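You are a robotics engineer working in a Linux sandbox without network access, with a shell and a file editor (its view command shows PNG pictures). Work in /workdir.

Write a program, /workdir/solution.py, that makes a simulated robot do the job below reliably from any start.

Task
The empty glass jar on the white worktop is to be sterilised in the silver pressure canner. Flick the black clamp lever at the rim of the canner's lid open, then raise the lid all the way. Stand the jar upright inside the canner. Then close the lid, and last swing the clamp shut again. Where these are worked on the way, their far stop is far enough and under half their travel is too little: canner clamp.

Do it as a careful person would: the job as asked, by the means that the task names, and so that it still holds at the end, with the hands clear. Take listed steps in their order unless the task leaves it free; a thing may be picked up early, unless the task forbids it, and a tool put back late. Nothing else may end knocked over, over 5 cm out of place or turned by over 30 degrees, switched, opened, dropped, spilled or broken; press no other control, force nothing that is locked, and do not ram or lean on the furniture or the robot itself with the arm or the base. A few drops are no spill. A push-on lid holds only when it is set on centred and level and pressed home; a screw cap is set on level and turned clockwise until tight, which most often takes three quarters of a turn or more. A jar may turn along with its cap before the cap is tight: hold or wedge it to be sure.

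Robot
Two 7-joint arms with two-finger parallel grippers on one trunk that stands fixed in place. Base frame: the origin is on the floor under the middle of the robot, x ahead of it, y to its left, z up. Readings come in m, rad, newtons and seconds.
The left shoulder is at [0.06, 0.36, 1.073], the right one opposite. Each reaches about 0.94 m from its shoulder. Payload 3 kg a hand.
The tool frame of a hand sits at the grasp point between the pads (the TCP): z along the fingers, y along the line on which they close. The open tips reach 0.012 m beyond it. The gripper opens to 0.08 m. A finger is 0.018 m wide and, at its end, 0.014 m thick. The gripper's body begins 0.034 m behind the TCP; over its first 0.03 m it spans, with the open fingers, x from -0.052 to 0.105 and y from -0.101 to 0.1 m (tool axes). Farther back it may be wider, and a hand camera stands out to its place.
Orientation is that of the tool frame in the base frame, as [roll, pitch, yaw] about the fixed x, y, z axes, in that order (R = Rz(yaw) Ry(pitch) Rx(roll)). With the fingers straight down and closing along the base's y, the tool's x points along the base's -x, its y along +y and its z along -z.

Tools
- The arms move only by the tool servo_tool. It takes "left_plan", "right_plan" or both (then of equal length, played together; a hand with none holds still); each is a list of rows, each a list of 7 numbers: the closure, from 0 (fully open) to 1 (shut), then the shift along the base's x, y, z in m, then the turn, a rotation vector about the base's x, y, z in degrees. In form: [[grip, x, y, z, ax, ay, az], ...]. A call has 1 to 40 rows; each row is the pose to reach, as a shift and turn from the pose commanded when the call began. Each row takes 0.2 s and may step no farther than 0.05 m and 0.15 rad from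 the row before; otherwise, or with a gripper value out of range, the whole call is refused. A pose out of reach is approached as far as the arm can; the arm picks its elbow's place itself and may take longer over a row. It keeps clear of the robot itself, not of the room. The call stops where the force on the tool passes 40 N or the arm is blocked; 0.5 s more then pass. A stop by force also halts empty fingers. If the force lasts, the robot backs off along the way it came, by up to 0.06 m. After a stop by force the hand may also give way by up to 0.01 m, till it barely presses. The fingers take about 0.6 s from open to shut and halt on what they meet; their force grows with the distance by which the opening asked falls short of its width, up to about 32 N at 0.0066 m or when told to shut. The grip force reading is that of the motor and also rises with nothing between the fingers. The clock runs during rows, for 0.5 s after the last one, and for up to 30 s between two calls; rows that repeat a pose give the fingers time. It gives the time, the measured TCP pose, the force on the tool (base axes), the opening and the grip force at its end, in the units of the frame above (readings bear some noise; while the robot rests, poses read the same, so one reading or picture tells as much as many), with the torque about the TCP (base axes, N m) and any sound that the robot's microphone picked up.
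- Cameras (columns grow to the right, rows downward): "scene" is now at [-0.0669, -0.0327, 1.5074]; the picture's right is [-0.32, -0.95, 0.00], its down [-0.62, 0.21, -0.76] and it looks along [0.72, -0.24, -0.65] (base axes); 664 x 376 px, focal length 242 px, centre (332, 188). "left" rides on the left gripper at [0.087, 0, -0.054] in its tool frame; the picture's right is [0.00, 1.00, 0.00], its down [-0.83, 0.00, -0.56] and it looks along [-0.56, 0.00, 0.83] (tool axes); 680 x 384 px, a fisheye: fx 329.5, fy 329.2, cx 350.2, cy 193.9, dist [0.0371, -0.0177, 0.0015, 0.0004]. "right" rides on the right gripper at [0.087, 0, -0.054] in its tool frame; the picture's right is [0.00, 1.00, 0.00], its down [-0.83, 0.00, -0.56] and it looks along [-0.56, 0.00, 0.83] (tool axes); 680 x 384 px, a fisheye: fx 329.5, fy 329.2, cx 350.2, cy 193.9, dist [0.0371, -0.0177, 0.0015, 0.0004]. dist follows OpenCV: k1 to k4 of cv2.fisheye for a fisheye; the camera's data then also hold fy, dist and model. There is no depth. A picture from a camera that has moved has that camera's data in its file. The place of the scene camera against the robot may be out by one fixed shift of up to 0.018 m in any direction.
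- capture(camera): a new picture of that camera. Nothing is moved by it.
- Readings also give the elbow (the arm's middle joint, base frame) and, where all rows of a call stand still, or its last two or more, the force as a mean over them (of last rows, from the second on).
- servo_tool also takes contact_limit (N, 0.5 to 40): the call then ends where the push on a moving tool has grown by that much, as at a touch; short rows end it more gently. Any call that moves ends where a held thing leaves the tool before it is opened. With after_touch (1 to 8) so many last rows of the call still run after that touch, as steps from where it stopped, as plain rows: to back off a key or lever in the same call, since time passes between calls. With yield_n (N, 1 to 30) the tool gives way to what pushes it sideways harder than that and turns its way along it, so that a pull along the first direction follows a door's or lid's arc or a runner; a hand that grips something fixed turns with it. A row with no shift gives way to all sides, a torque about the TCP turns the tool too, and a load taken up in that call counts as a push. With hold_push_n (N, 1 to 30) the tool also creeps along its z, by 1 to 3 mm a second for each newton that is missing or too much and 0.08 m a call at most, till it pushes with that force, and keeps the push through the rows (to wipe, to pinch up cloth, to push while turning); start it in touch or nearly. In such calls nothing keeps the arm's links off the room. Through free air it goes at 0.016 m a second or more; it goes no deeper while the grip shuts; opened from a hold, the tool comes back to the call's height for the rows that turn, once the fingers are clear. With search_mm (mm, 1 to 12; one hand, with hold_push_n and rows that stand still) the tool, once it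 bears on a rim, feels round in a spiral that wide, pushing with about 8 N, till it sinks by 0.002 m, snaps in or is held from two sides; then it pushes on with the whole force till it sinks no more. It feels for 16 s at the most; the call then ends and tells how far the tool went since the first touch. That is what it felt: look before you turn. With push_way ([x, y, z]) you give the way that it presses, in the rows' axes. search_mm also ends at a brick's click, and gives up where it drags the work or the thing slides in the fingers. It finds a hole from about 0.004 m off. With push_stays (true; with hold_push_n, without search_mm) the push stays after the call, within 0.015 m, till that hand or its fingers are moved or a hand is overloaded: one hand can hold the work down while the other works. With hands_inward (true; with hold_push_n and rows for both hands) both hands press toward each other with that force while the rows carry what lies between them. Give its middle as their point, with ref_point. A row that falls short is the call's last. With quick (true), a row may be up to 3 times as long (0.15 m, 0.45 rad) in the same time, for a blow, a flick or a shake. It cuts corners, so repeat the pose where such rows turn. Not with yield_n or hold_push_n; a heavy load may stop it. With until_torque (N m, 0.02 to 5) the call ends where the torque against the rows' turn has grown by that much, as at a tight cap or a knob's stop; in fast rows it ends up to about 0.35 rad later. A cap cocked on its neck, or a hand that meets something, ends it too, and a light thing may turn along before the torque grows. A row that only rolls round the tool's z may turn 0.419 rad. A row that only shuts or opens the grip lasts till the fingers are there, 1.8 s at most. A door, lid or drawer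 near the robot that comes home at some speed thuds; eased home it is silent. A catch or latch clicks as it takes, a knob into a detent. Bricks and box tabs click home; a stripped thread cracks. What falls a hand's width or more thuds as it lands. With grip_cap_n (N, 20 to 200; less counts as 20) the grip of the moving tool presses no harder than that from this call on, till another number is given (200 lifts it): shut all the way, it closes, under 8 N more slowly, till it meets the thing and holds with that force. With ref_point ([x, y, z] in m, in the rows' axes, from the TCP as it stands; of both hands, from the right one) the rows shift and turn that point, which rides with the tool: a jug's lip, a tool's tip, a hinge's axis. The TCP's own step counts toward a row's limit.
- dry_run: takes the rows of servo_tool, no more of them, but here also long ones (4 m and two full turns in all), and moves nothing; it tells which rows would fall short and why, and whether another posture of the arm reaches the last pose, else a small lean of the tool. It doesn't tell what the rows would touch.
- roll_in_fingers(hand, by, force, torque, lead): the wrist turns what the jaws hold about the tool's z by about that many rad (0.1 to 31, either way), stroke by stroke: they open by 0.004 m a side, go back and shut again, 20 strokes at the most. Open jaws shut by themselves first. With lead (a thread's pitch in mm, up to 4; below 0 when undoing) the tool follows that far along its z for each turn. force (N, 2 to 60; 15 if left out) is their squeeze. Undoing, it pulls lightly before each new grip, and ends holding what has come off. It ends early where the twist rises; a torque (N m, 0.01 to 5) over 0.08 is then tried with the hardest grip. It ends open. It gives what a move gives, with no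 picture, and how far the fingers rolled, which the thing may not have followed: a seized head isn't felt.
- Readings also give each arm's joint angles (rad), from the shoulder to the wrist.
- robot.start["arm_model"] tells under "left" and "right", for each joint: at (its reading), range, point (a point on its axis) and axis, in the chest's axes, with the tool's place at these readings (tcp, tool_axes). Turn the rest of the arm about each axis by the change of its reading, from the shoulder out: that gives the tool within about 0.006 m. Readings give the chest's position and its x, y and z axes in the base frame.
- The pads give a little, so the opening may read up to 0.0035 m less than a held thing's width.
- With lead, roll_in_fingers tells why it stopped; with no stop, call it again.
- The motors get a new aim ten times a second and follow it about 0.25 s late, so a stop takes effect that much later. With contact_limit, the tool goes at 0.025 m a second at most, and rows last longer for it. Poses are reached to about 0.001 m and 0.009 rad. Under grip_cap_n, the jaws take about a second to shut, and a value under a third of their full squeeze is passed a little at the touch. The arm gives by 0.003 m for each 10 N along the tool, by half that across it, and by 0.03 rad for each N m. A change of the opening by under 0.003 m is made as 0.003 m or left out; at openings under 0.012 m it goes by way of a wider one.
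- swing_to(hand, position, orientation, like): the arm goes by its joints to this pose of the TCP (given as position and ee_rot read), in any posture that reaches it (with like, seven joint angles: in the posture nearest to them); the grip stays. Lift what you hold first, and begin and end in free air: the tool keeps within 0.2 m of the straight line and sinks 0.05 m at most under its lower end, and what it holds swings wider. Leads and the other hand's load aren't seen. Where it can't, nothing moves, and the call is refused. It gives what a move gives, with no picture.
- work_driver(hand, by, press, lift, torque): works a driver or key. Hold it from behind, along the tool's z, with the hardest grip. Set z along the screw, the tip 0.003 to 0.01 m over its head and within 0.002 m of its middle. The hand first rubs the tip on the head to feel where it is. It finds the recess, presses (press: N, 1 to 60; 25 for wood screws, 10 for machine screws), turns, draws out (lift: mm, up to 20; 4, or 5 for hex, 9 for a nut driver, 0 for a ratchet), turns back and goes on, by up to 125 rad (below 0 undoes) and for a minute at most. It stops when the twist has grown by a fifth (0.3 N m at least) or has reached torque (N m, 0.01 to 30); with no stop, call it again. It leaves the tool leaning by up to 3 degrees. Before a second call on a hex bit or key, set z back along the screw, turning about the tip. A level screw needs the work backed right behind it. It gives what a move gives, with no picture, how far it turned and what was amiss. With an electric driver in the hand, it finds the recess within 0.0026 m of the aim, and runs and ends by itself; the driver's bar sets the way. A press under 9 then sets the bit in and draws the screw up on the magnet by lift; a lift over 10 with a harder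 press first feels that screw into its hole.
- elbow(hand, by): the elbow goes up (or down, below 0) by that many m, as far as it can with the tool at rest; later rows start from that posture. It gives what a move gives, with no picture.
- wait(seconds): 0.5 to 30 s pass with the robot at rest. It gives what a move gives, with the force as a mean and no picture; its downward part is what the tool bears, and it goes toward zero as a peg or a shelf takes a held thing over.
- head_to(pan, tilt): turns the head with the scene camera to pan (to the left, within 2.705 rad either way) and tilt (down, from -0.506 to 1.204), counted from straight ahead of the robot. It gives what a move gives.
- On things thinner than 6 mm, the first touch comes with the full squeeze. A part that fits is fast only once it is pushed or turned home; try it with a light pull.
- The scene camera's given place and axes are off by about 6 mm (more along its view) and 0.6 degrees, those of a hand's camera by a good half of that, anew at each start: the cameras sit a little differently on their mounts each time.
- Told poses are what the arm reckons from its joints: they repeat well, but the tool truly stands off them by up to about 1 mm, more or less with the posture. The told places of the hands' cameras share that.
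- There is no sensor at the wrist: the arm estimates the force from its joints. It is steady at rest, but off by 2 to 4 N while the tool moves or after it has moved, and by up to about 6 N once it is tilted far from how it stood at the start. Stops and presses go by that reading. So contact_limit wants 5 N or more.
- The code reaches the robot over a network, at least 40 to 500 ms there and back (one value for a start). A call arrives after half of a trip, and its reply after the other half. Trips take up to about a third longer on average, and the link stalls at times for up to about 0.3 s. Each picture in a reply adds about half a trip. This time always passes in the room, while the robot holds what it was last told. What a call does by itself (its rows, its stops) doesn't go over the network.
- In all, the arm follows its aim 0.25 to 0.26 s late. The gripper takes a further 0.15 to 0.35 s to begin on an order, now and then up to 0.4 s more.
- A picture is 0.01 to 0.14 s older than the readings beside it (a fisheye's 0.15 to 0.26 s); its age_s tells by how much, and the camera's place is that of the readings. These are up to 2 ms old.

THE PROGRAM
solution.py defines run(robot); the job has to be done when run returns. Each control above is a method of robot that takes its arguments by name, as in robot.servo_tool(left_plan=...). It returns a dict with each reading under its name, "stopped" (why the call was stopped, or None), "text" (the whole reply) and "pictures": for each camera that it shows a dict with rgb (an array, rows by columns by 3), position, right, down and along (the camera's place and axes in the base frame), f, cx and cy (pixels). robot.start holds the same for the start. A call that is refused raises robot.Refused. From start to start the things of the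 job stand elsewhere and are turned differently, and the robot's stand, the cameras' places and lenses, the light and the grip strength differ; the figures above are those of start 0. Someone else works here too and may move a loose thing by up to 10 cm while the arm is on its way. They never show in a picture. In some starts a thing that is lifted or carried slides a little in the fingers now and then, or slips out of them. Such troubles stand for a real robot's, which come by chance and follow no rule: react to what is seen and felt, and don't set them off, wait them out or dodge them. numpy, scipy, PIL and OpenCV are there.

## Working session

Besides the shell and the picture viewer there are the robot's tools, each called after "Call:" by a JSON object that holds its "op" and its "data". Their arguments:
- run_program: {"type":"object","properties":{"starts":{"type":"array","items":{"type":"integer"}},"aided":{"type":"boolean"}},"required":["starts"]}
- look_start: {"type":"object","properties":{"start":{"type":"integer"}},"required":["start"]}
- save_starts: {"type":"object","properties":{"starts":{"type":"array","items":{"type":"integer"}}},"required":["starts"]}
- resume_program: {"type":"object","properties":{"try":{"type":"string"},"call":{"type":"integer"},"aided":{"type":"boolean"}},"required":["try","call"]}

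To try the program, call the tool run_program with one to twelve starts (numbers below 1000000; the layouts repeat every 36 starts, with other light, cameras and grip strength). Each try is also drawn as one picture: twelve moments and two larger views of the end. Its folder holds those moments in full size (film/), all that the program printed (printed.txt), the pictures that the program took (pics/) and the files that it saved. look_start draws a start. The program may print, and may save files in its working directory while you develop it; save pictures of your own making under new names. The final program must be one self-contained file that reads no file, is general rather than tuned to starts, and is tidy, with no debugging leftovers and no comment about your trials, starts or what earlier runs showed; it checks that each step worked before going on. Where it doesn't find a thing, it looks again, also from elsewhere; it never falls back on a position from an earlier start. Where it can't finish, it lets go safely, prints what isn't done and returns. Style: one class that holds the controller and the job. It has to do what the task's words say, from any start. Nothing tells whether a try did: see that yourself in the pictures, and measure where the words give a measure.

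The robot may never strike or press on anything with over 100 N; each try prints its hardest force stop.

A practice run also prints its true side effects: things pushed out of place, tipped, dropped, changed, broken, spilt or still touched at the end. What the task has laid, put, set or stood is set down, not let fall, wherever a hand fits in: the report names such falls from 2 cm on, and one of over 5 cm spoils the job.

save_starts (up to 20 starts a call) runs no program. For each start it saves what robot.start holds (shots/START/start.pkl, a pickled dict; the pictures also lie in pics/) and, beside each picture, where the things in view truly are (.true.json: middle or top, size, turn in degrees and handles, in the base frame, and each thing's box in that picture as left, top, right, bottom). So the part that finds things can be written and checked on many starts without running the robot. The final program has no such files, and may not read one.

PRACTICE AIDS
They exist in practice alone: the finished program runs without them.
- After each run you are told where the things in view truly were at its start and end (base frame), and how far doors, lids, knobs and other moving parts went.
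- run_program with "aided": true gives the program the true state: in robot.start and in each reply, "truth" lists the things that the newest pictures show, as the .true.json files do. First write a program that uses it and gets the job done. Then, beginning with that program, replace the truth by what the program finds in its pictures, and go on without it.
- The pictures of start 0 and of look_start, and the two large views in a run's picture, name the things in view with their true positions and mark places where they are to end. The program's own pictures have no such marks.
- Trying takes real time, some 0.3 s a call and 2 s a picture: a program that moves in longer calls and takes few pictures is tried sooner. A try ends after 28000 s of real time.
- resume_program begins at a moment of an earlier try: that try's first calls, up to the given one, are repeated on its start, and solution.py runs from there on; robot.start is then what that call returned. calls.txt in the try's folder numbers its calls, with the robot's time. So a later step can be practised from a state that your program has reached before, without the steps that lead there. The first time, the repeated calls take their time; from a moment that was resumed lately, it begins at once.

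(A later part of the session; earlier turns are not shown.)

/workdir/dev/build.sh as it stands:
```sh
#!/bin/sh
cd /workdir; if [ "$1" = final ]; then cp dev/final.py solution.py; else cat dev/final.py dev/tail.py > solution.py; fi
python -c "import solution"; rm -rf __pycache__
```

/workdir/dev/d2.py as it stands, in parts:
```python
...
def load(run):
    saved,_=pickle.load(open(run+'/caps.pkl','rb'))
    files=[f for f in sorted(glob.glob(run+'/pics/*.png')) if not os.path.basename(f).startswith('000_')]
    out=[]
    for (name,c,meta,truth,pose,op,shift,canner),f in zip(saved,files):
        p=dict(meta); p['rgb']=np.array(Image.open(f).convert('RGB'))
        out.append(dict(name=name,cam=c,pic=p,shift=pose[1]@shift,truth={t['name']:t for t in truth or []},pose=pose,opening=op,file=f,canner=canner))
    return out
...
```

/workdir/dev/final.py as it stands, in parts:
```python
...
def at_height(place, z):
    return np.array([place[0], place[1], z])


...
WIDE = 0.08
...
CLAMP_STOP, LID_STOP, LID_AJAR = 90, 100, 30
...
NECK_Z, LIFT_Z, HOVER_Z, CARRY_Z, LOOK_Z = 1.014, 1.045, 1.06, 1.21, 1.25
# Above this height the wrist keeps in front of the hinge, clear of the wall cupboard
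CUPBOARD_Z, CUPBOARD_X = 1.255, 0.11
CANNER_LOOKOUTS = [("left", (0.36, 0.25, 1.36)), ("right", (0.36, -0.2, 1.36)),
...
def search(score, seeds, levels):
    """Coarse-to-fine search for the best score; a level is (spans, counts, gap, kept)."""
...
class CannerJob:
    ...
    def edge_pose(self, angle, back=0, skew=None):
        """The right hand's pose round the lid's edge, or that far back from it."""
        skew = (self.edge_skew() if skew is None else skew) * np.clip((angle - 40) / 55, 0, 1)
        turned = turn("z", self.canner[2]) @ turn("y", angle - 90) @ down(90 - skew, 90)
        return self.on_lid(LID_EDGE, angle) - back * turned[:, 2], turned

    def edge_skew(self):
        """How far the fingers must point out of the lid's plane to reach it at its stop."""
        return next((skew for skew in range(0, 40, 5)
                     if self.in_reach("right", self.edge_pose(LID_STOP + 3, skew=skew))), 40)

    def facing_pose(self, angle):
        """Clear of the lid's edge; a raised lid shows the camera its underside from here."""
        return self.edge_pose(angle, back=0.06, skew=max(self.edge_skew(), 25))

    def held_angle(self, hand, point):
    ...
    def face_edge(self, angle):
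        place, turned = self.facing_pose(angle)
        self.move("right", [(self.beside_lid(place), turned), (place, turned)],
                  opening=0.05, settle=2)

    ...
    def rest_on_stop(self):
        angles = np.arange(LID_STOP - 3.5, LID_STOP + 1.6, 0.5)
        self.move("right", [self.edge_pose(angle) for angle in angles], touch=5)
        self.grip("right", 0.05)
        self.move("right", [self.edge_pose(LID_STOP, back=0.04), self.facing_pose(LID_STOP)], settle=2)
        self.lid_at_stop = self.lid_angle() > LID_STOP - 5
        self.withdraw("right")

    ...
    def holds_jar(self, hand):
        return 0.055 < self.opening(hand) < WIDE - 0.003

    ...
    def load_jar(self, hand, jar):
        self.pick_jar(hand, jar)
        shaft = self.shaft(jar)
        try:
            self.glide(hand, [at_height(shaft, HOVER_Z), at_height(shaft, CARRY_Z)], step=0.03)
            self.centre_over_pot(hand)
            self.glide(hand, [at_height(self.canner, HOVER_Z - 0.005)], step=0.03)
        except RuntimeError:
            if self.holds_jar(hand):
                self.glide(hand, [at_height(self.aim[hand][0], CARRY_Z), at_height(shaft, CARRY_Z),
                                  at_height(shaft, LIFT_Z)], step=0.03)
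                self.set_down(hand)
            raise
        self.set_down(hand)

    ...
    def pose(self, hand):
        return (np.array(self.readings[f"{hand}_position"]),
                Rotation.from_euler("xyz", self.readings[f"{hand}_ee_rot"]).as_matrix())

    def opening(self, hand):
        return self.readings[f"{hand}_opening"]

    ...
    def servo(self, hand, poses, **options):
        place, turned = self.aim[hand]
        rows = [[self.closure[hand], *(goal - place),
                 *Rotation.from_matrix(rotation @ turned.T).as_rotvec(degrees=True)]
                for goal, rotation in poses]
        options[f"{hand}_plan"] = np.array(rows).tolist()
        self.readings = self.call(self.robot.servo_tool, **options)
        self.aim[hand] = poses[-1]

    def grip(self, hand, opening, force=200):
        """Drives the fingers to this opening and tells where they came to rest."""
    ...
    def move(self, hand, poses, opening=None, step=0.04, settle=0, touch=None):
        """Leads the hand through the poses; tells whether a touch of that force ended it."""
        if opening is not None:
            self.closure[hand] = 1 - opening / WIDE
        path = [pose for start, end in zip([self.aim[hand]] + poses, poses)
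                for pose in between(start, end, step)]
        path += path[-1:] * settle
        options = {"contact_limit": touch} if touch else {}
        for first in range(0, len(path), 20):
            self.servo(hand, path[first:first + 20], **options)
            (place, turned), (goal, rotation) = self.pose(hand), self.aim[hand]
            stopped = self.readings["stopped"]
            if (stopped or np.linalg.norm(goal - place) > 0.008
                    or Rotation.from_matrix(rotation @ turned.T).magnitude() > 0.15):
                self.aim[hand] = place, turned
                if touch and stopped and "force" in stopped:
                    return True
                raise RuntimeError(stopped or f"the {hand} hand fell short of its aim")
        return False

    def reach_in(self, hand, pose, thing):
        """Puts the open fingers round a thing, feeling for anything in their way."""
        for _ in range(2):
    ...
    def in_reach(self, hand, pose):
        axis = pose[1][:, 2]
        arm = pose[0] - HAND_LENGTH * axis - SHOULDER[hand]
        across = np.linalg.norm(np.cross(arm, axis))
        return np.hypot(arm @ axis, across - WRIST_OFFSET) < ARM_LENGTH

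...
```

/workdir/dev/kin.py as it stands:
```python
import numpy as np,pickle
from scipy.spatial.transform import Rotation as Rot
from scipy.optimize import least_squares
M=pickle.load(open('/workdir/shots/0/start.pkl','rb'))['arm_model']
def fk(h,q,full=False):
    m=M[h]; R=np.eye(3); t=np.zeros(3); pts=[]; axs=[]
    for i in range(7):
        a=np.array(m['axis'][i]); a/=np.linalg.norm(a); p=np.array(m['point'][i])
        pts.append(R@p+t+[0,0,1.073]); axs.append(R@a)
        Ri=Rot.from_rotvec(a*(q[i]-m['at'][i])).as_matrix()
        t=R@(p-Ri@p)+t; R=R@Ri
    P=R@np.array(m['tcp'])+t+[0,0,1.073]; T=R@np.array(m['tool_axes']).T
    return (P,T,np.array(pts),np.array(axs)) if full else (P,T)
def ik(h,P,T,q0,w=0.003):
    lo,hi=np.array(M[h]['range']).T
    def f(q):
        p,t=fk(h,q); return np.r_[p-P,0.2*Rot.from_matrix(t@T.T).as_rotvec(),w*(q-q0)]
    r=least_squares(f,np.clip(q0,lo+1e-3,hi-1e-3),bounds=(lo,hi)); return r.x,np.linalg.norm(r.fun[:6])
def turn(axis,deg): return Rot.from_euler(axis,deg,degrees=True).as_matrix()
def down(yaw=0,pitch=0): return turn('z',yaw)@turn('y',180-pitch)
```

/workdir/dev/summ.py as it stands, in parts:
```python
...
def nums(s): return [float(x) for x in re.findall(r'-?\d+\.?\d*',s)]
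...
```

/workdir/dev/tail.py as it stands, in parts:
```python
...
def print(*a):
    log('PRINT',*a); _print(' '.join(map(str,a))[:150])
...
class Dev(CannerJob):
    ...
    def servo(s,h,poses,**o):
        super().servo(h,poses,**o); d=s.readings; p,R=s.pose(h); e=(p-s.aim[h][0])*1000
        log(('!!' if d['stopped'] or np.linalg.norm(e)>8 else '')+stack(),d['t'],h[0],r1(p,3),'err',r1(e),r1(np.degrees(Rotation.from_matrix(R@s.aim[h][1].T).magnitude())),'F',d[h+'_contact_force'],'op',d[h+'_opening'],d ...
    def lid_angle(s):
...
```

View /workdir/runs/012_start13/film.png

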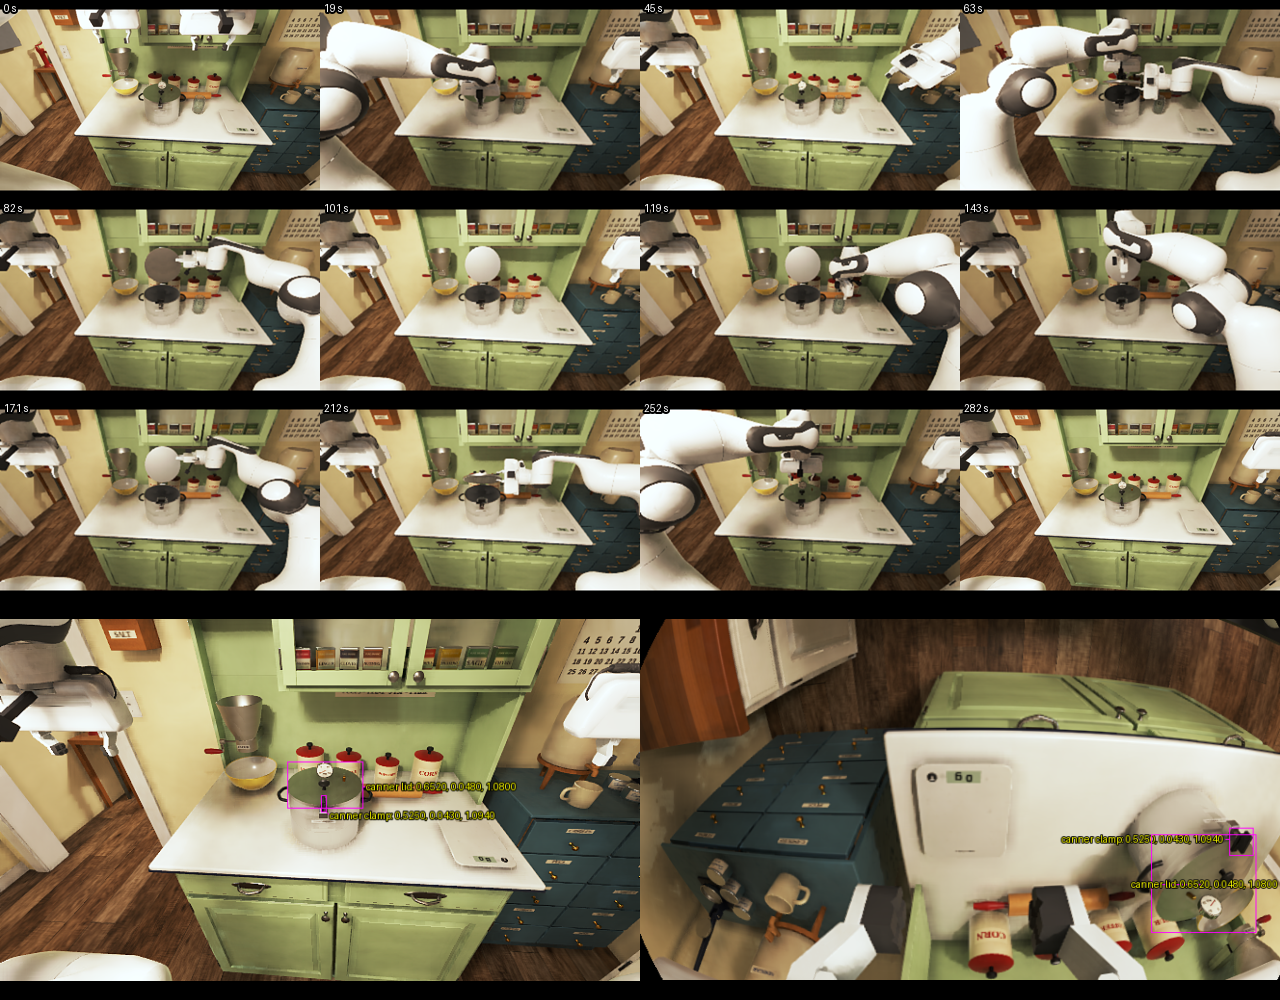

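```bash
cd /workdir/dev && cat > t25.py <<'E'
import json,numpy as np
from kin import *
np.set_printoptions(precision=3,suppress=True,linewidth=200)
D={}
for s in range(36):
    T={}
    for c in ('scene','left','right'):
        d=json.load(open(f'../shots/{s}/pics/000_{c}.true.json')); d=d if isinstance(d,list) else d.get('things',d)
        for t in d: T.setdefault(t['name'],t)
    C=T['canner lid']['centre']
    x=None
    for k,off in (('baking dresser left door',0),('baking dresser right door',0),('ginger tin',-0.069),('cinnamon tin',-0.070),('mustard tin',-0.069),('paprika tin',-0.068),('allspice tin',-0.07),('kitchen scale tare button',0.275),('kitchen scale',None)):
        if k in T and off is not None: x=T[k]['centre'][0]+off; break
    D[s]=x
    print(s,C[:2],x and round(x,3),x and round(x-C[0],3),end=' | ')
    if s==22: keep=T
print()
for k in ('baking dresser left door','baking dresser right door','ginger tin'): print(keep.get(k))
for q in ([-0.34,0.94,1.03,1.07,0.84,1.0,-1.49],[-0.36,0.94,1.06,1.09,0.82,0.97,-1.5],[-0.37,0.99,1.14,1.07,0.72,0.95,-1.43],[-0.96,0.91,1.53,1.99,0.96,0.73,-3.06]):
    P,T,pts,ax=fk('right',q,True); print(P,'\n',pts[3:],'\n',ax[5])
E
python t25.py; ls ../runs/012_start13/film
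```

```text
0 [0.6, 0.04] None None | 1 [0.55, 0.257] 0.739 0.189 | 2 [0.6, 0.058] 0.789 0.189 | 3 [0.555, 0.1] 0.789 0.234 | 4 [0.499, 0.15] 0.739 0.24 | 5 [0.6, 0.055] 0.789 0.189 | 6 [0.65, 0.0] None None | 7 [0.6, 0.066] 0.789 0.189 | 8 [0.6, -0.026] 0.789 0.189 | 9 [0.6, 0.262] None None | 10 [0.681, 0.1] None None | 11 [0.6, 0.299] None None | 12 [0.65, 0.111] None None | 13 [0.651, 0.05] 0.789 0.138 | 14 [0.6, 0.232] None None | 15 [0.55, 0.049] 0.739 0.189 | 16 [0.635, 0.1] None None | 17 [0.6, 0.196] None None | 18 [0.6, 0.056] 0.789 0.189 | 19 [0.55, 0.271] None None | 20 [0.55, 0.326] 0.739 0.189 | 21 [0.55, -0.013] 0.739 0.189 | 22 [0.55, -0.053] 0.739 0.189 | 23 [0.6, 0.048] None None | 24 [0.6, 0.134] 0.789 0.189 | 25 [0.65, 0.214] None None | 26 [0.6, 0.282] 0.789 0.189 | 27 [0.6, 0.11] None None | 28 [0.6, 0.229] None None | 29 [0.55, 0.204] 0.739 0.189 | 30 [0.55, 0.087] 0.739 0.189 | 31 [0.65, 0.121] None None | 32 [0.55, 0.273] None None | 33 [0.55, 0.039] 0.739 0.189 | 34 [0.65, 0.097] None None | 35 [0.6, 0.094] 0.789 0.189 | 
{'name': 'baking dresser left door', 'centre': [0.739, 0.004, 1.631], 'handles': [[0.707, -0.141, 1.37]], 'moves': 'turns', 'axis': [0.0, 0.0, -1.0], 'pivot': [0.732, 0.178, 0.0], 'now': 0.0, 'shut_open': [0.0, 105.0], 'box': [326, 0, 458, 47]}
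{'name': 'baking dresser right door', 'centre': [0.739, -0.354, 1.631], 'handles': [[0.707, -0.209, 1.37]], 'moves': 'turns', 'axis': [0.0, 0.0, 1.0], 'pivot': [0.732, -0.528, 0.0], 'now': 0.0, 'shut_open': [0.0, 105.0], 'box': [448, 0, 619, 54]}
{'name': 'ginger tin', 'centre': [0.808, 0.056, 1.391], 'size': [0.056, 0.032, 0.082], 'yaw': -76.0, 'tilt': 0, 'foot_top_z': [1.35, 1.432], 'box': [361, 6, 382, 27]}
[ 0.812 -0.044  1.242] 
 [[ 0.348 -0.387  1.225]
 [ 0.713 -0.246  1.253]
 [ 0.713 -0.246  1.253]
 [ 0.807 -0.144  1.244]] 
 [0.089 0.008 0.996]
[ 0.813 -0.046  1.245] 
 [[ 0.346 -0.391  1.227]
 [ 0.71  -0.246  1.255]
 [ 0.71  -0.246  1.255]
 [ 0.806 -0.146  1.246]] 
 [0.084 0.01  0.996]
[ 0.814 -0.042  1.248] 
 [[ 0.351 -0.392  1.218]
 [ 0.712 -0.243  1.255]
 [ 0.712 -0.243  1.255]
 [ 0.807 -0.142  1.249]] 
 [0.043 0.011 0.999]
[ 0.628 -0.044  1.167] 
 [[ 0.272 -0.519  1.264]
 [ 0.555 -0.254  1.202]
 [ 0.555 -0.254  1.202]
 [ 0.631 -0.144  1.165]] 
 [0.434 0.002 0.901]
00_0s.png
01_19s.png
02_45s.png
03_63s.png
04_82s.png
05_101s.png
06_119s.png
07_143s.png
08_171s.png
09_212s.png
10_252s.png
11_282s.png
```

```bash
cd /workdir && cat > dev/ed.py <<'E'
class Ed:
    def __init__(s,f='/workdir/dev/final.py'): s.f=f; s.s=open(f).read()
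    def __call__(s,a,b):
        assert s.s.count(a)==1,(s.s.count(a),a)
        s.s=s.s.replace(a,b); open(s.f,'w').write(s.s)
E
cd dev && python - <<'E'
from ed import Ed
rep=Ed()
rep('''        """How far the fingers must point out of the lid's plane to reach it at its stop."""
        return next((skew for skew in range(0, 40, 5)
                     if self.in_reach("right", self.edge_pose(LID_STOP + 3, skew=skew))), 40)

    def facing_pose(self, angle):
        """Clear of the lid's edge; a raised lid shows the camera its underside from here."""
        return self.edge_pose(angle, back=0.06, skew=max(self.edge_skew(), 25))
''','''        """How far the fingers point out of the raised lid's plane.

        This keeps the wrist in reach and off the cupboard, and shows the camera the lid's underside.
        """
        return next((skew for skew in (25, 30, 35)
                     if self.in_reach("right", self.edge_pose(LID_STOP + 3, skew=skew))), 40)
''')
rep('place, turned = self.facing_pose(angle)','place, turned = self.edge_pose(angle, back=0.06)')
rep('[self.edge_pose(LID_STOP, back=0.04), self.facing_pose(LID_STOP)]','[self.edge_pose(LID_STOP, back=0.06)]')
rep('1.255, 0.11','1.255, 0.07')
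rep('[at_height(shaft, HOVER_Z), at_height(shaft, CARRY_Z)], step=0.03)','[at_height(shaft, LIFT_Z), at_height(shaft, CARRY_Z)], step=0.03)')
rep('''        return 0.055 < self.opening(hand) < WIDE - 0.003''','''        return self.opening(hand) > 0.058 and self.readings[f"{hand}_grip_force"] > 3''')
rep('''        self.aim[hand] = poses[-1]

''','''        self.aim[hand] = self.pose(hand) if self.readings["stopped"] else poses[-1]

''')
rep('''            (place, turned), (goal, rotation) = self.pose(hand), self.aim[hand]
            stopped = self.readings["stopped"]
            if (stopped or np.linalg.norm(goal - place) > 0.008
                    or Rotation.from_matrix(rotation @ turned.T).magnitude() > 0.15):
                self.aim[hand] = place, turned
                if touch and stopped and "force" in stopped:
                    return True
                raise RuntimeError(stopped or f"the {hand} hand fell short of its aim")
        return False
''','''            stopped = self.readings["stopped"]
            if stopped and touch and "force" in stopped:
                return
            if stopped:
                raise RuntimeError(stopped)
            (place, turned), (goal, rotation) = self.pose(hand), self.aim[hand]
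            if (np.linalg.norm(goal - place) > 0.008
                    or Rotation.from_matrix(rotation @ turned.T).magnitude() > 0.15):
                self.aim[hand] = place, turned
                raise RuntimeError(f"the {hand} hand fell short of its aim")
''')
rep('"""Leads the hand through the poses; tells whether a touch of that force ended it."""','"""Leads the hand through the poses, or till it meets a force of touch newtons."""')
t=Ed('/workdir/dev/tail.py')
t("e=(p-s.aim[h][0])*1000","e=(p-poses[-1][0])*1000")
t("R@s.aim[h][1].T","R@poses[-1][1].T")
t("(d['stopped'] or '')[:70]","(d['stopped'] or '')[:110]")
E
cat >> summ.py <<'E'
    big=[l for l in L if not l.startswith('!!') and ' err [' in l and ' F [' in l and np.linalg.norm(nums(re.search(r' err \[(.*?)\]',l).group(1)))>3.2]
    for l in big[:4]: print('    ~ ',re.sub(r' q \[.*?\]','',l)[:150])
    Q=np.array([nums(re.search(r' q \[(.*?)\]',l).group(1)) for l in L if ' q [' in l])
    lo=np.array([-2.862,-1.728,-2.862,0.105,-2.862,-0.576,-3.648]); hi=np.array([2.862,1.728,2.862,3.037,2.862,3.124,2.077])
    m=np.minimum(Q-lo,hi-Q).min(0)
    if m.min()<0.15: print('     joint margin',m.round(2))
E
python summ.py 012 | grep -v "^start\|PRINT"; ./build.sh
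```

```text
     joint margin [0.57 0.52 0.45 0.64 0.59 0.72 0.02]
       !!grip<withdraw 172.7 r [0.806, -0.053, 1.239] err [-4.4, -12.5, -8.6] 0.6 F [-1.2, 1.3, 3.0] op 0.0801 0.1 stopped in row 1 (right hand): the arm was blocked (forearm on somethi 
       !!withdraw<let_go 177.2 r [0.415, -0.333, 1.272] err [-4.7, -12.8, -7.6] 0.8 F [-1.0, 1.4, 1.1] op 0.0801 0.1  
    ~  reach_in<take_edge 169.9 r [0.812, -0.047, 1.247] err [1.8, -7.1, 0.0] 0.5 F [-1.0, 2.2, 3.0] op 0.0499 0.1  
    ~  reach_in<take_edge 170.9 r [0.812, -0.047, 1.247] err [1.8, -7.1, 0.0] 0.5 F [-1.1, 2.1, 3.1] op 0.0499 0.1  
    ~  reach_in<take_edge 205.3 r [0.81, -0.044, 1.248] err [0.9, -3.7, 0.1] 0.8 F [-2.3, 1.9, 2.7] op 0.0499 0.0  
    ~  lower_by_knob<close_lid 186.2 l [0.55, 0.232, 1.115] err [-3.5, -1.1, -0.7] 0.4 F [-4.1, -2.7, -1.3] op 0.0332 34.8  
     joint margin [0.58 0.52 0.45 0.66 0.58 0.7  0.04]
    ~  grip<withdraw 65.6 l [0.594, 0.195, 1.192] err [2.7, 0.8, 3.4] 0.5 F [0.5, -0.8, -0.4] op 0.0635 0.0  
    ~  park<swing 201.2 l [0.333, 0.44, 1.328] err [3.0, -0.5, -1.5] 0.5 F [1.9, -0.6, 0.3] op 0.0635 0.0  
     joint margin [0.54 0.52 0.44 0.69 0.56 0.74 0.03]
    ~  grip<withdraw 71.4 l [0.542, 0.271, 1.191] err [2.8, -0.0, 2.1] 0.3 F [-0.9, -0.2, -1.7] op 0.0633 0.0  
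     joint margin [0.48 0.43 0.41 0.5  0.64 0.54 0.02]
     joint margin [ 0.5   0.44  0.42  0.48  0.63  0.52 -0.  ]
       !!load_jar<stand_jar 121.0 l [0.6, -0.158, 1.046] err [9.8, 1.1, -163.5] 9.9 F [-0.5, 0.2, 1.7] op 0.0175 0.0 stopped in row 1 (left hand): the held thing left the tool; the comman 
     joint margin [0.47 0.53 0.4  0.62 0.59 0.7  0.05]
```

Call:
{"op": "run_program", "data": {"starts": [13,3,4,12,16,22,30,31,33,35], "aided": true}}

```text
start 13: the program ran to its end; ended at 247 s after 94 calls; force stops 0; side effects: none; picture: runs/013_start13/film.png
truly, at the start (base frame, m): canner clamp middle [0.524, 0.05, 1.094], turned to 0.0 degrees (shut 0.0, open 90.0); canner lid middle [0.651, 0.05, 1.08], turned to -0.0 degrees (shut 0.0, open 100.0); cream jar middle [0.694, -0.203, 0.959], turned 75.0 degrees; canner vent middle [0.646, -0.01, 1.1], turned to -0.0 degrees (shut 0.0, open 50.0); cinnamon tin middle [0.859, 0.13, 1.391], turned -85.0 degrees; ginger tin middle [0.858, 0.056, 1.391], turned -76.0 degrees
truly, at the end (base frame, m): canner clamp middle [0.524, 0.047, 1.094], turned to 0.0 degrees (shut 0.0, open 90.0); canner lid middle [0.651, 0.049, 1.08], turned to -0.0 degrees (shut 0.0, open 100.0)
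truly, parts that move: canner clamp turns from 0 (shut) to 90 (open) degrees: 0 at the start, 0 to 90 on the way, 0 at the end; canner lid turns from 0 (shut) to 100 (open) degrees: -0 at the start, -0 to 100 on the way, -0 at the end; canner vent turns from 0 (shut) to 50 (open) degrees: -0 at the start, -0 to -0 on the way, 0 at the end; baking left drawer slides from 0 (shut) to 345 (open) mm: 0 at the start, 0 to 0 on the way, 0 at the end; kitchen scale tare button slides from 0 (shut) to 2 (open) mm: -0 at the start, -0 to -0 on the way, -0 at the end; baking dresser left door turns from 0 (shut) to 105 (open) degrees: 0 at the start, 0 to 0 on the way, 0 at the end; baking right drawer slides from 0 (shut) to 345 (open) mm: 0 at the start, 0 to 0 on the way, 0 at the end
Done: the jar stands in the clamped canner

start 3: the program ran to its end; ended at 250 s after 104 calls; force stops 0; side effects: none; picture: runs/013_start3/film.png
truly, at the start (base frame, m): canner clamp middle [0.428, 0.1, 1.094], turned to 0.0 degrees (shut 0.0, open 90.0); canner lid middle [0.555, 0.1, 1.08], turned to -0.0 degrees (shut 0.0, open 100.0); cream jar middle [0.477, -0.153, 0.959], turned 104.0 degrees; canner vent middle [0.55, 0.04, 1.1], turned to -0.0 degrees (shut 0.0, open 50.0); nutmeg tin middle [0.856, -0.038, 1.391], turned -98.0 degrees; baking dresser right door middle [0.789, -0.304, 1.631], turned to 0.0 degrees (shut 0.0, open 105.0); cloves tin middle [0.856, 0.032, 1.391], turned -102.0 degrees
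truly, at the end (base frame, m): canner clamp middle [0.429, 0.098, 1.094], turned to -0.0 degrees (shut 0.0, open 90.0); canner lid middle [0.556, 0.1, 1.08], turned to -0.0 degrees (shut 0.0, open 100.0)
truly, parts that move: canner clamp turns from 0 (shut) to 90 (open) degrees: 0 at the start, 0 to 90 on the way, -0 at the end; canner lid turns from 0 (shut) to 100 (open) degrees: -0 at the start, -0 to 100 on the way, -0 at the end; canner vent turns from 0 (shut) to 50 (open) degrees: -0 at the start, -0 to -0 on the way, 0 at the end; baking dresser right door turns from 0 (shut) to 105 (open) degrees: 0 at the start, 0 to 0 on the way, 0 at the end; kitchen scale tare button slides from 0 (shut) to 2 (open) mm: -0 at the start, -0 to -0 on the way, -0 at the end; baking left drawer slides from 0 (shut) to 345 (open) mm: 0 at the start, 0 to 0 on the way, 0 at the end; baking right drawer slides from 0 (shut) to 345 (open) mm: 0 at the start, 0 to 0 on the way, 0 at the end; baking dresser left door turns from 0 (shut) to 105 (open) degrees: 0 at the start, 0 to 0 on the way, 0 at the end
Could not stand the jar in the canner yet: the jar is no longer where it was seen
Done: the jar stands in the clamped canner

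start 4: the program ran to its end; ended at 256 s after 103 calls; force stops 0; side effects: none; picture: runs/013_start4/film.png
truly, at the start (base frame, m): canner clamp middle [0.372, 0.15, 1.094], turned to 0.0 degrees (shut 0.0, open 90.0); canner lid middle [0.499, 0.15, 1.08], turned to -0.0 degrees (shut 0.0, open 100.0); cream jar middle [0.563, -0.179, 0.959], turned -172.0 degrees; canner vent middle [0.494, 0.09, 1.1], turned to -0.0 degrees (shut 0.0, open 50.0); baking dresser left door middle [0.739, 0.104, 1.631], turned to 0.0 degrees (shut 0.0, open 105.0)
truly, at the end (base frame, m): canner clamp middle [0.369, 0.151, 1.094], turned to 0.0 degrees (shut 0.0, open 90.0); canner lid middle [0.496, 0.152, 1.08], turned to -0.0 degrees (shut 0.0, open 100.0); kitchen scale tare button middle [0.464, -0.385, 0.919], slid to -0.0 (shut 0.0, open 0.002); canner vent middle [0.491, 0.092, 1.1], turned to 0.0 degrees (shut 0.0, open 50.0)
truly, parts that move: canner clamp turns from 0 (shut) to 90 (open) degrees: 0 at the start, 0 to 90 on the way, 0 at the end; canner lid turns from 0 (shut) to 100 (open) degrees: -0 at the start, -0 to 100 on the way, -0 at the end; canner vent turns from 0 (shut) to 50 (open) degrees: -0 at the start, -0 to -0 on the way, 0 at the end; baking dresser left door turns from 0 (shut) to 105 (open) degrees: 0 at the start, 0 to 0 on the way, 0 at the end; kitchen scale tare button slides from 0 (shut) to 2 (open) mm: -0 at the start, -0 to -0 on the way, -0 at the end; baking left drawer slides from 0 (shut) to 345 (open) mm: 0 at the start, 0 to 0 on the way, 0 at the end; baking right drawer slides from 0 (shut) to 345 (open) mm: 0 at the start, 0 to 0 on the way, 0 at the end
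Could not stand the jar in the canner yet: the jar is no longer where it was seen
Done: the jar stands in the clamped canner

start 12: the program ran to its end; ended at 257 s after 106 calls; force stops 0; side effects: none; picture: runs/013_start12/film.png
truly, at the start (base frame, m): canner clamp middle [0.523, 0.111, 1.094], turned to 0.0 degrees (shut 0.0, open 90.0); canner lid middle [0.65, 0.111, 1.08], turned to -0.0 degrees (shut 0.0, open 100.0); cream jar middle [0.58, -0.113, 0.959], turned -112.0 degrees; canner vent middle [0.645, 0.051, 1.1], turned to -0.0 degrees (shut 0.0, open 50.0)
truly, at the end (base frame, m): canner clamp middle [0.523, 0.103, 1.094], turned to 0.0 degrees (shut 0.0, open 90.0); canner lid middle [0.65, 0.108, 1.08], turned to -0.0 degrees (shut 0.0, open 100.0)
truly, parts that move: canner clamp turns from 0 (shut) to 90 (open) degrees: 0 at the start, 0 to 90 on the way, 0 at the end; canner lid turns from 0 (shut) to 100 (open) degrees: -0 at the start, -0 to 100 on the way, -0 at the end; canner vent turns from 0 (shut) to 50 (open) degrees: -0 at the start, -0 to -0 on the way, 0 at the end; baking left drawer slides from 0 (shut) to 345 (open) mm: 0 at the start, 0 to 0 on the way, 0 at the end; kitchen scale tare button slides from 0 (shut) to 2 (open) mm: -0 at the start, -0 to -0 on the way, -0 at the end; baking dresser left door turns from 0 (shut) to 105 (open) degrees: 0 at the start, 0 to 0 on the way, 0 at the end; baking right drawer slides from 0 (shut) to 345 (open) mm: 0 at the start, 0 to 0 on the way, 0 at the end
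Could not stand the jar in the canner yet: stopped in row 3 (right hand): the held thing left the tool; the commanded pose is now the measured one
Done: the jar stands in the clamped canner

start 16: the program ran to its end; ended at 228 s after 93 calls; force stops 0; side effects: none; picture: runs/013_start16/film.png
truly, at the start (base frame, m): canner clamp middle [0.508, 0.1, 1.094], turned to 0.0 degrees (shut 0.0, open 90.0); canner lid middle [0.635, 0.1, 1.08], turned to -0.0 degrees (shut 0.0, open 100.0); cream jar middle [0.606, -0.161, 0.959], turned 14.0 degrees
truly, at the end (base frame, m): canner clamp middle [0.509, 0.092, 1.094], turned to 0.0 degrees (shut 0.0, open 90.0); canner lid middle [0.636, 0.097, 1.08], turned to -0.0 degrees (shut 0.0, open 100.0)
truly, parts that move: canner clamp turns from 0 (shut) to 90 (open) degrees: 0 at the start, 0 to 90 on the way, 0 at the end; canner lid turns from 0 (shut) to 100 (open) degrees: -0 at the start, -0 to 100 on the way, -0 at the end; canner vent turns from 0 (shut) to 50 (open) degrees: -0 at the start, -0 to -0 on the way, 0 at the end; baking left drawer slides from 0 (shut) to 345 (open) mm: 0 at the start, 0 to 0 on the way, 0 at the end; kitchen scale tare button slides from 0 (shut) to 2 (open) mm: -0 at the start, -0 to -0 on the way, -0 at the end; baking right drawer slides from 0 (shut) to 345 (open) mm: 0 at the start, 0 to 0 on the way, 0 at the end; baking dresser left door turns from 0 (shut) to 105 (open) degrees: 0 at the start, 0 to 0 on the way, 0 at the end
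Done: the jar stands in the clamped canner

start 22: the program ran to its end; ended at 246 s after 93 calls; force stops 0; side effects: none; picture: runs/013_start22/film.png
truly, at the start (base frame, m): canner clamp middle [0.423, -0.053, 1.094], turned to 0.0 degrees (shut 0.0, open 90.0); canner lid middle [0.55, -0.053, 1.08], turned to -0.0 degrees (shut 0.0, open 100.0); cream jar middle [0.526, -0.266, 0.959], turned 96.0 degrees; baking dresser right door middle [0.739, -0.354, 1.631], turned to 0.0 degrees (shut 0.0, open 105.0); cinnamon tin middle [0.808, 0.13, 1.391], turned -85.0 degrees; baking dresser left door middle [0.739, 0.004, 1.631], turned to 0.0 degrees (shut 0.0, open 105.0); ginger tin middle [0.808, 0.056, 1.391], turned -76.0 degrees; canner vent middle [0.545, -0.113, 1.1], turned to -0.0 degrees (shut 0.0, open 50.0); paprika tin middle [0.807, -0.238, 1.391], turned -76.0 degrees; mustard tin middle [0.808, -0.312, 1.391], turned -88.0 degrees; sage tin middle [0.807, -0.389, 1.391], turned -97.0 degrees; cloves tin middle [0.806, -0.018, 1.391], turned -102.0 degrees; allspice tin middle [0.809, -0.163, 1.391], turned -81.0 degrees
truly, at the end (base frame, m): canner clamp middle [0.425, -0.061, 1.094], turned to 0.0 degrees (shut 0.0, open 90.0); canner lid middle [0.552, -0.056, 1.08], turned to -0.0 degrees (shut 0.0, open 100.0); kitchen scale tare button middle [0.464, -0.485, 0.919], slid to -0.0 (shut 0.0, open 0.002); canner vent middle [0.549, -0.116, 1.1], turned to 0.0 degrees (shut 0.0, open 50.0)
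truly, parts that move: canner clamp turns from 0 (shut) to 90 (open) degrees: 0 at the start, 0 to 90 on the way, 0 at the end; canner lid turns from 0 (shut) to 100 (open) degrees: -0 at the start, -0 to 100 on the way, -0 at the end; baking dresser right door turns from 0 (shut) to 105 (open) degrees: 0 at the start, 0 to 0 on the way, 0 at the end; baking dresser left door turns from 0 (shut) to 105 (open) degrees: 0 at the start, 0 to 0 on the way, 0 at the end; canner vent turns from 0 (shut) to 50 (open) degrees: -0 at the start, -0 to -0 on the way, 0 at the end; kitchen scale tare button slides from 0 (shut) to 2 (open) mm: -0 at the start, -0 to -0 on the way, -0 at the end; baking right drawer slides from 0 (shut) to 345 (open) mm: 0 at the start, 0 to 0 on the way, 0 at the end; baking left drawer slides from 0 (shut) to 345 (open) mm: 0 at the start, 0 to 0 on the way, 0 at the end
Done: the jar stands in the clamped canner

start 30: the program ran to its end; ended at 269 s after 103 calls; force stops 0; side effects: none; picture: runs/013_start30/film.png
truly, at the start (base frame, m): canner clamp middle [0.423, 0.087, 1.094], turned to 0.0 degrees (shut 0.0, open 90.0); canner lid middle [0.55, 0.087, 1.08], turned to -0.0 degrees (shut 0.0, open 100.0); cream jar middle [0.42, -0.126, 0.959], turned -3.0 degrees; baking dresser left door middle [0.739, 0.104, 1.631], turned to 0.0 degrees (shut 0.0, open 105.0)
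truly, at the end (base frame, m): canner clamp middle [0.423, 0.089, 1.094], turned to -0.0 degrees (shut 0.0, open 90.0); canner lid middle [0.55, 0.088, 1.08], turned to -0.0 degrees (shut 0.0, open 100.0); kitchen scale tare button middle [0.464, -0.385, 0.919], slid to -0.0 (shut 0.0, open 0.002)
truly, parts that move: canner clamp turns from 0 (shut) to 90 (open) degrees: 0 at the start, 0 to 89.2 on the way, -0 at the end; canner lid turns from 0 (shut) to 100 (open) degrees: -0 at the start, -0 to 100 on the way, -0 at the end; baking dresser left door turns from 0 (shut) to 105 (open) degrees: 0 at the start, 0 to 0 on the way, 0 at the end; kitchen scale tare button slides from 0 (shut) to 2 (open) mm: -0 at the start, -0 to -0 on the way, -0 at the end; canner vent turns from 0 (shut) to 50 (open) degrees: -0 at the start, -0 to -0 on the way, 0 at the end; baking right drawer slides from 0 (shut) to 345 (open) mm: 0 at the start, 0 to 0 on the way, 0 at the end; baking dresser right door turns from 0 (shut) to 105 (open) degrees: 0 at the start, 0 to 0 on the way, 0 at the end; baking left drawer slides from 0 (shut) to 345 (open) mm: 0 at the start, 0 to 0 on the way, 0 at the end
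Could not stand the jar in the canner yet: the jar is no longer where it was seen
Done: the jar stands in the clamped canner

start 31: the program ran to its end; ended at 236 s after 91 calls; force stops 0; side effects: none; picture: runs/013_start31/film.png
truly, at the start (base frame, m): canner clamp middle [0.523, 0.121, 1.094], turned to 0.0 degrees (shut 0.0, open 90.0); canner lid middle [0.65, 0.121, 1.08], turned to -0.0 degrees (shut 0.0, open 100.0); cream jar middle [0.6, -0.194, 0.959], turned 137.0 degrees; canner vent middle [0.645, 0.061, 1.1], turned to -0.0 degrees (shut 0.0, open 50.0)
truly, at the end (base frame, m): canner clamp middle [0.524, 0.117, 1.094], turned to 0.0 degrees (shut 0.0, open 90.0); canner lid middle [0.651, 0.12, 1.08], turned to -0.0 degrees (shut 0.0, open 100.0)
truly, parts that move: canner clamp turns from 0 (shut) to 90 (open) degrees: 0 at the start, 0 to 90 on the way, 0 at the end; canner lid turns from 0 (shut) to 100 (open) degrees: -0 at the start, -0 to 100 on the way, -0 at the end; canner vent turns from 0 (shut) to 50 (open) degrees: -0 at the start, -0 to -0 on the way, 0 at the end; baking left drawer slides from 0 (shut) to 345 (open) mm: 0 at the start, 0 to 0 on the way, 0 at the end; kitchen scale tare button slides from 0 (shut) to 2 (open) mm: -0 at the start, -0 to -0 on the way, -0 at the end; baking dresser left door turns from 0 (shut) to 105 (open) degrees: 0 at the start, 0 to 0 on the way, 0 at the end; baking right drawer slides from 0 (shut) to 345 (open) mm: 0 at the start, 0 to 0 on the way, 0 at the end
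Done: the jar stands in the clamped canner

start 33: the program ran to its end; ended at 265 s after 105 calls; force stops 0; side effects: none; picture: runs/013_start33/film.png
truly, at the start (base frame, m): canner clamp middle [0.423, 0.039, 1.094], turned to 0.0 degrees (shut 0.0, open 90.0); canner lid middle [0.55, 0.039, 1.08], turned to -0.0 degrees (shut 0.0, open 100.0); cream jar middle [0.621, -0.191, 0.959], turned 92.0 degrees; canner vent middle [0.545, -0.021, 1.1], turned to -0.0 degrees (shut 0.0, open 50.0); paprika tin middle [0.807, -0.188, 1.391], turned -76.0 degrees; cloves tin middle [0.806, 0.032, 1.391], turned -102.0 degrees; allspice tin middle [0.809, -0.113, 1.391], turned -81.0 degrees; mustard tin middle [0.808, -0.262, 1.391], turned -88.0 degrees; baking dresser right door middle [0.739, -0.304, 1.631], turned to 0.0 degrees (shut 0.0, open 105.0); nutmeg tin middle [0.806, -0.038, 1.391], turned -98.0 degrees; sage tin middle [0.807, -0.339, 1.391], turned -97.0 degrees; baking dresser left door middle [0.739, 0.054, 1.631], turned to 0.0 degrees (shut 0.0, open 105.0); pressure canner middle [0.546, 0.039, 0.985], turned -90.0 degrees; thyme tin middle [0.806, -0.415, 1.391], turned -90.0 degrees
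truly, at the end (base frame, m): canner clamp middle [0.425, 0.037, 1.094], turned to -0.0 degrees (shut 0.0, open 90.0); canner lid middle [0.552, 0.039, 1.08], turned to -0.0 degrees (shut 0.0, open 100.0); kitchen scale tare button middle [0.464, -0.435, 0.919], slid to -0.0 (shut 0.0, open 0.002)
truly, parts that move: canner clamp turns from 0 (shut) to 90 (open) degrees: 0 at the start, 0 to 90 on the way, -0 at the end; canner lid turns from 0 (shut) to 100 (open) degrees: -0 at the start, -0 to 100 on the way, -0 at the end; canner vent turns from 0 (shut) to 50 (open) degrees: -0 at the start, -0 to -0 on the way, 0 at the end; baking dresser right door turns from 0 (shut) to 105 (open) degrees: 0 at the start, 0 to 0 on the way, 0 at the end; baking dresser left door turns from 0 (shut) to 105 (open) degrees: 0 at the start, 0 to 0 on the way, 0 at the end; kitchen scale tare button slides from 0 (shut) to 2 (open) mm: -0 at the start, -0 to -0 on the way, -0 at the end; baking right drawer slides from 0 (shut) to 345 (open) mm: 0 at the start, 0 to 0 on the way, 0 at the end; baking left drawer slides from 0 (shut) to 345 (open) mm: 0 at the start, 0 to 0 on the way, 0 at the end
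Could not stand the jar in the canner yet: the jar is no longer where it was seen
Done: the jar stands in the clamped canner

start 35: the program ran to its end; ended at 257 s after 92 calls; force stops 0; side effects: none; picture: runs/013_start35/film.png
truly, at the start (base frame, m): canner clamp middle [0.473, 0.094, 1.094], turned to 0.0 degrees (shut 0.0, open 90.0); canner lid middle [0.6, 0.094, 1.08], turned to -0.0 degrees (shut 0.0, open 100.0); cream jar middle [0.691, -0.174, 0.959], turned 8.0 degrees; canner vent middle [0.595, 0.034, 1.1], turned to -0.0 degrees (shut 0.0, open 50.0); cinnamon tin middle [0.859, 0.13, 1.391], turned -85.0 degrees
truly, at the end (base frame, m): canner clamp middle [0.472, 0.097, 1.094], turned to 0.0 degrees (shut 0.0, open 90.0); canner lid middle [0.599, 0.095, 1.08], turned to -0.0 degrees (shut 0.0, open 100.0)
truly, parts that move: canner clamp turns from 0 (shut) to 90 (open) degrees: 0 at the start, 0 to 90 on the way, 0 at the end; canner lid turns from 0 (shut) to 100 (open) degrees: -0 at the start, -0 to 100 on the way, -0 at the end; canner vent turns from 0 (shut) to 50 (open) degrees: -0 at the start, -0 to -0 on the way, 0 at the end; baking left drawer slides from 0 (shut) to 345 (open) mm: 0 at the start, 0 to 0 on the way, 0 at the end; kitchen scale tare button slides from 0 (shut) to 2 (open) mm: -0 at the start, -0 to -0 on the way, -0 at the end; baking dresser left door turns from 0 (shut) to 105 (open) degrees: 0 at the start, 0 to 0 on the way, 0 at the end; baking right drawer slides from 0 (shut) to 345 (open) mm: 0 at the start, 0 to 0 on the way, 0 at the end
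Done: the jar stands in the clamped canner
```

```bash
cd /workdir/dev && python summ.py 013
```

```text
start3 fit>0.60 other<0.37 e1.6 lever -0/0 89/90 90/90 0/-0 | jar m0.30 f0.75/0 s0.15 m0.27 f0.82/3 s0.69/1 s0.56/1 m0.76/1 | rim 0.66/2 | lid 99.5/100 99.5/100 | set 1.023 | F10 open_lid
       PRINT Could not stand the jar in the canner yet: the jar is no longer where it was seen
start4 fit>0.57 other<0.35 e3.9 lever 0/0 88/90 91/90 0/0 | jar m0.30 f0.78/1 s0.12/46 m0.31 f0.64/3 s0.67/1 s0.55/2 m0.76/5 | rim 0.69/2 | lid 100/100 100/100 | set 1.033 | F8 open_lid
       PRINT Could not stand the jar in the canner yet: the jar is no longer where it was seen
start12 fit>0.55 other<0.36 e4.4 lever 2/0 91/90 91/90 3/0 | jar m0.29 f0.81/1 s0.62/1 s0.47/1 m0.30 f0.78/1 s0.65/1 s0.48/2 m0.72/4 | rim 0.60/1 | lid 100/100 100/100 | set 1.022 | F8 lower_by_knob<close_lid
       !!pick_jar<load_jar 116.1 r [0.581, -0.112, 1.045] err [0.2, 0.2, 0.0] 0.1 F [1.3, -0.8, 0.5] op 0.0552 0.0 stopped in row 3 (right hand): the held thing left the tool; the commanded pose is
       PRINT Could not stand the jar in the canner yet: stopped in row 3 (right hand): the held thing left the tool; the commanded pose is now the measured one
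start13 fit>0.58 other<0.34 e2.4 lever 1/0 89/90 90/90 -1/0 | jar m0.30 f0.78/2 s0.72/2 s0.65/1 m0.73/3 | rim 0.60/3 | lid 99/100 99/100 | set 1.023 | F7 open_lid
start16 fit>0.59 other<0.36 e1.6 lever 0/0 90/90 91/90 2/0 | jar m0.31 f0.81/3 s0.67/2 s0.51/3 m0.74/1 | rim 0.62/2 | lid 99.5/100 99.5/100 | set 1.024 | F7 grip<pinch_edge
       !!lower_by_knob<close_lid 184.4 l [0.584, 0.096, 1.106] err [-0.7, 0.3, 5.2] 0.4 F [-3.6, -1.7, 2.3] op 0.0334 30.1 stopped in row 10 (left hand): the force on the tool changed by as much as
start22 fit>0.54 other<0.37 e2.7 lever -1/0 90/90 93/90 2/0 | jar m0.28 f0.73/3 s0.65/1 s0.54/4 m0.72/2 | rim 0.65/1 | lid 99/100 98.5/100 | set 1.022 | F7 lower_by_knob<close_lid
start30 fit>0.58 other<0.38 e2.4 lever -1/0 88/89 88/89 -2/-0 | jar m0.30 f0.71/2 s0.19 m0.29 f0.74/1 s0.71/1 s0.54/3 m0.73/2 | rim 0.60/3 | lid 99/100 99.5/100 | set 1.022 | F7 open_lid
       PRINT Could not stand the jar in the canner yet: the jar is no longer where it was seen
    ~  grip<withdraw 71.1 l [0.541, 0.088, 1.192] err [2.3, 0.7, 3.3] 0.2 F [-1.0, -0.1, 0.4] op 0.0636 0.2  
start31 fit>0.53 other<0.35 e1.9 lever 0/0 89/90 90/90 1/0 | jar m0.32 f0.84/2 s0.64/0 s0.57/0 m0.75/2 | rim 0.59/1 | lid 100/100 99.5/100 | set 1.023 | F7 lower_by_knob<close_lid
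start33 fit>0.45 other<0.36 e3.7 lever -1/0 90/90 91/90 1/-0 | jar m0.27 f0.71/0 s0.15 m0.27 f0.60/1 s0.56/3 s0.51/4 m0.76/2 | rim 0.62/2 | lid 99/100 98.5/100 | set 1.022 | F10 grip<pinch_edge
       PRINT Could not stand the jar in the canner yet: the jar is no longer where it was seen
start35 fit>0.60 other<0.38 e2.1 lever -2/0 88/90 89/90 -3/0 | jar m0.29 f0.70/1 s0.68/2 s0.60/1 m0.76/3 | rim 0.64/1 | lid 99.5/100 99.5/100 | set 1.022 | F6 grip<take_knob
```

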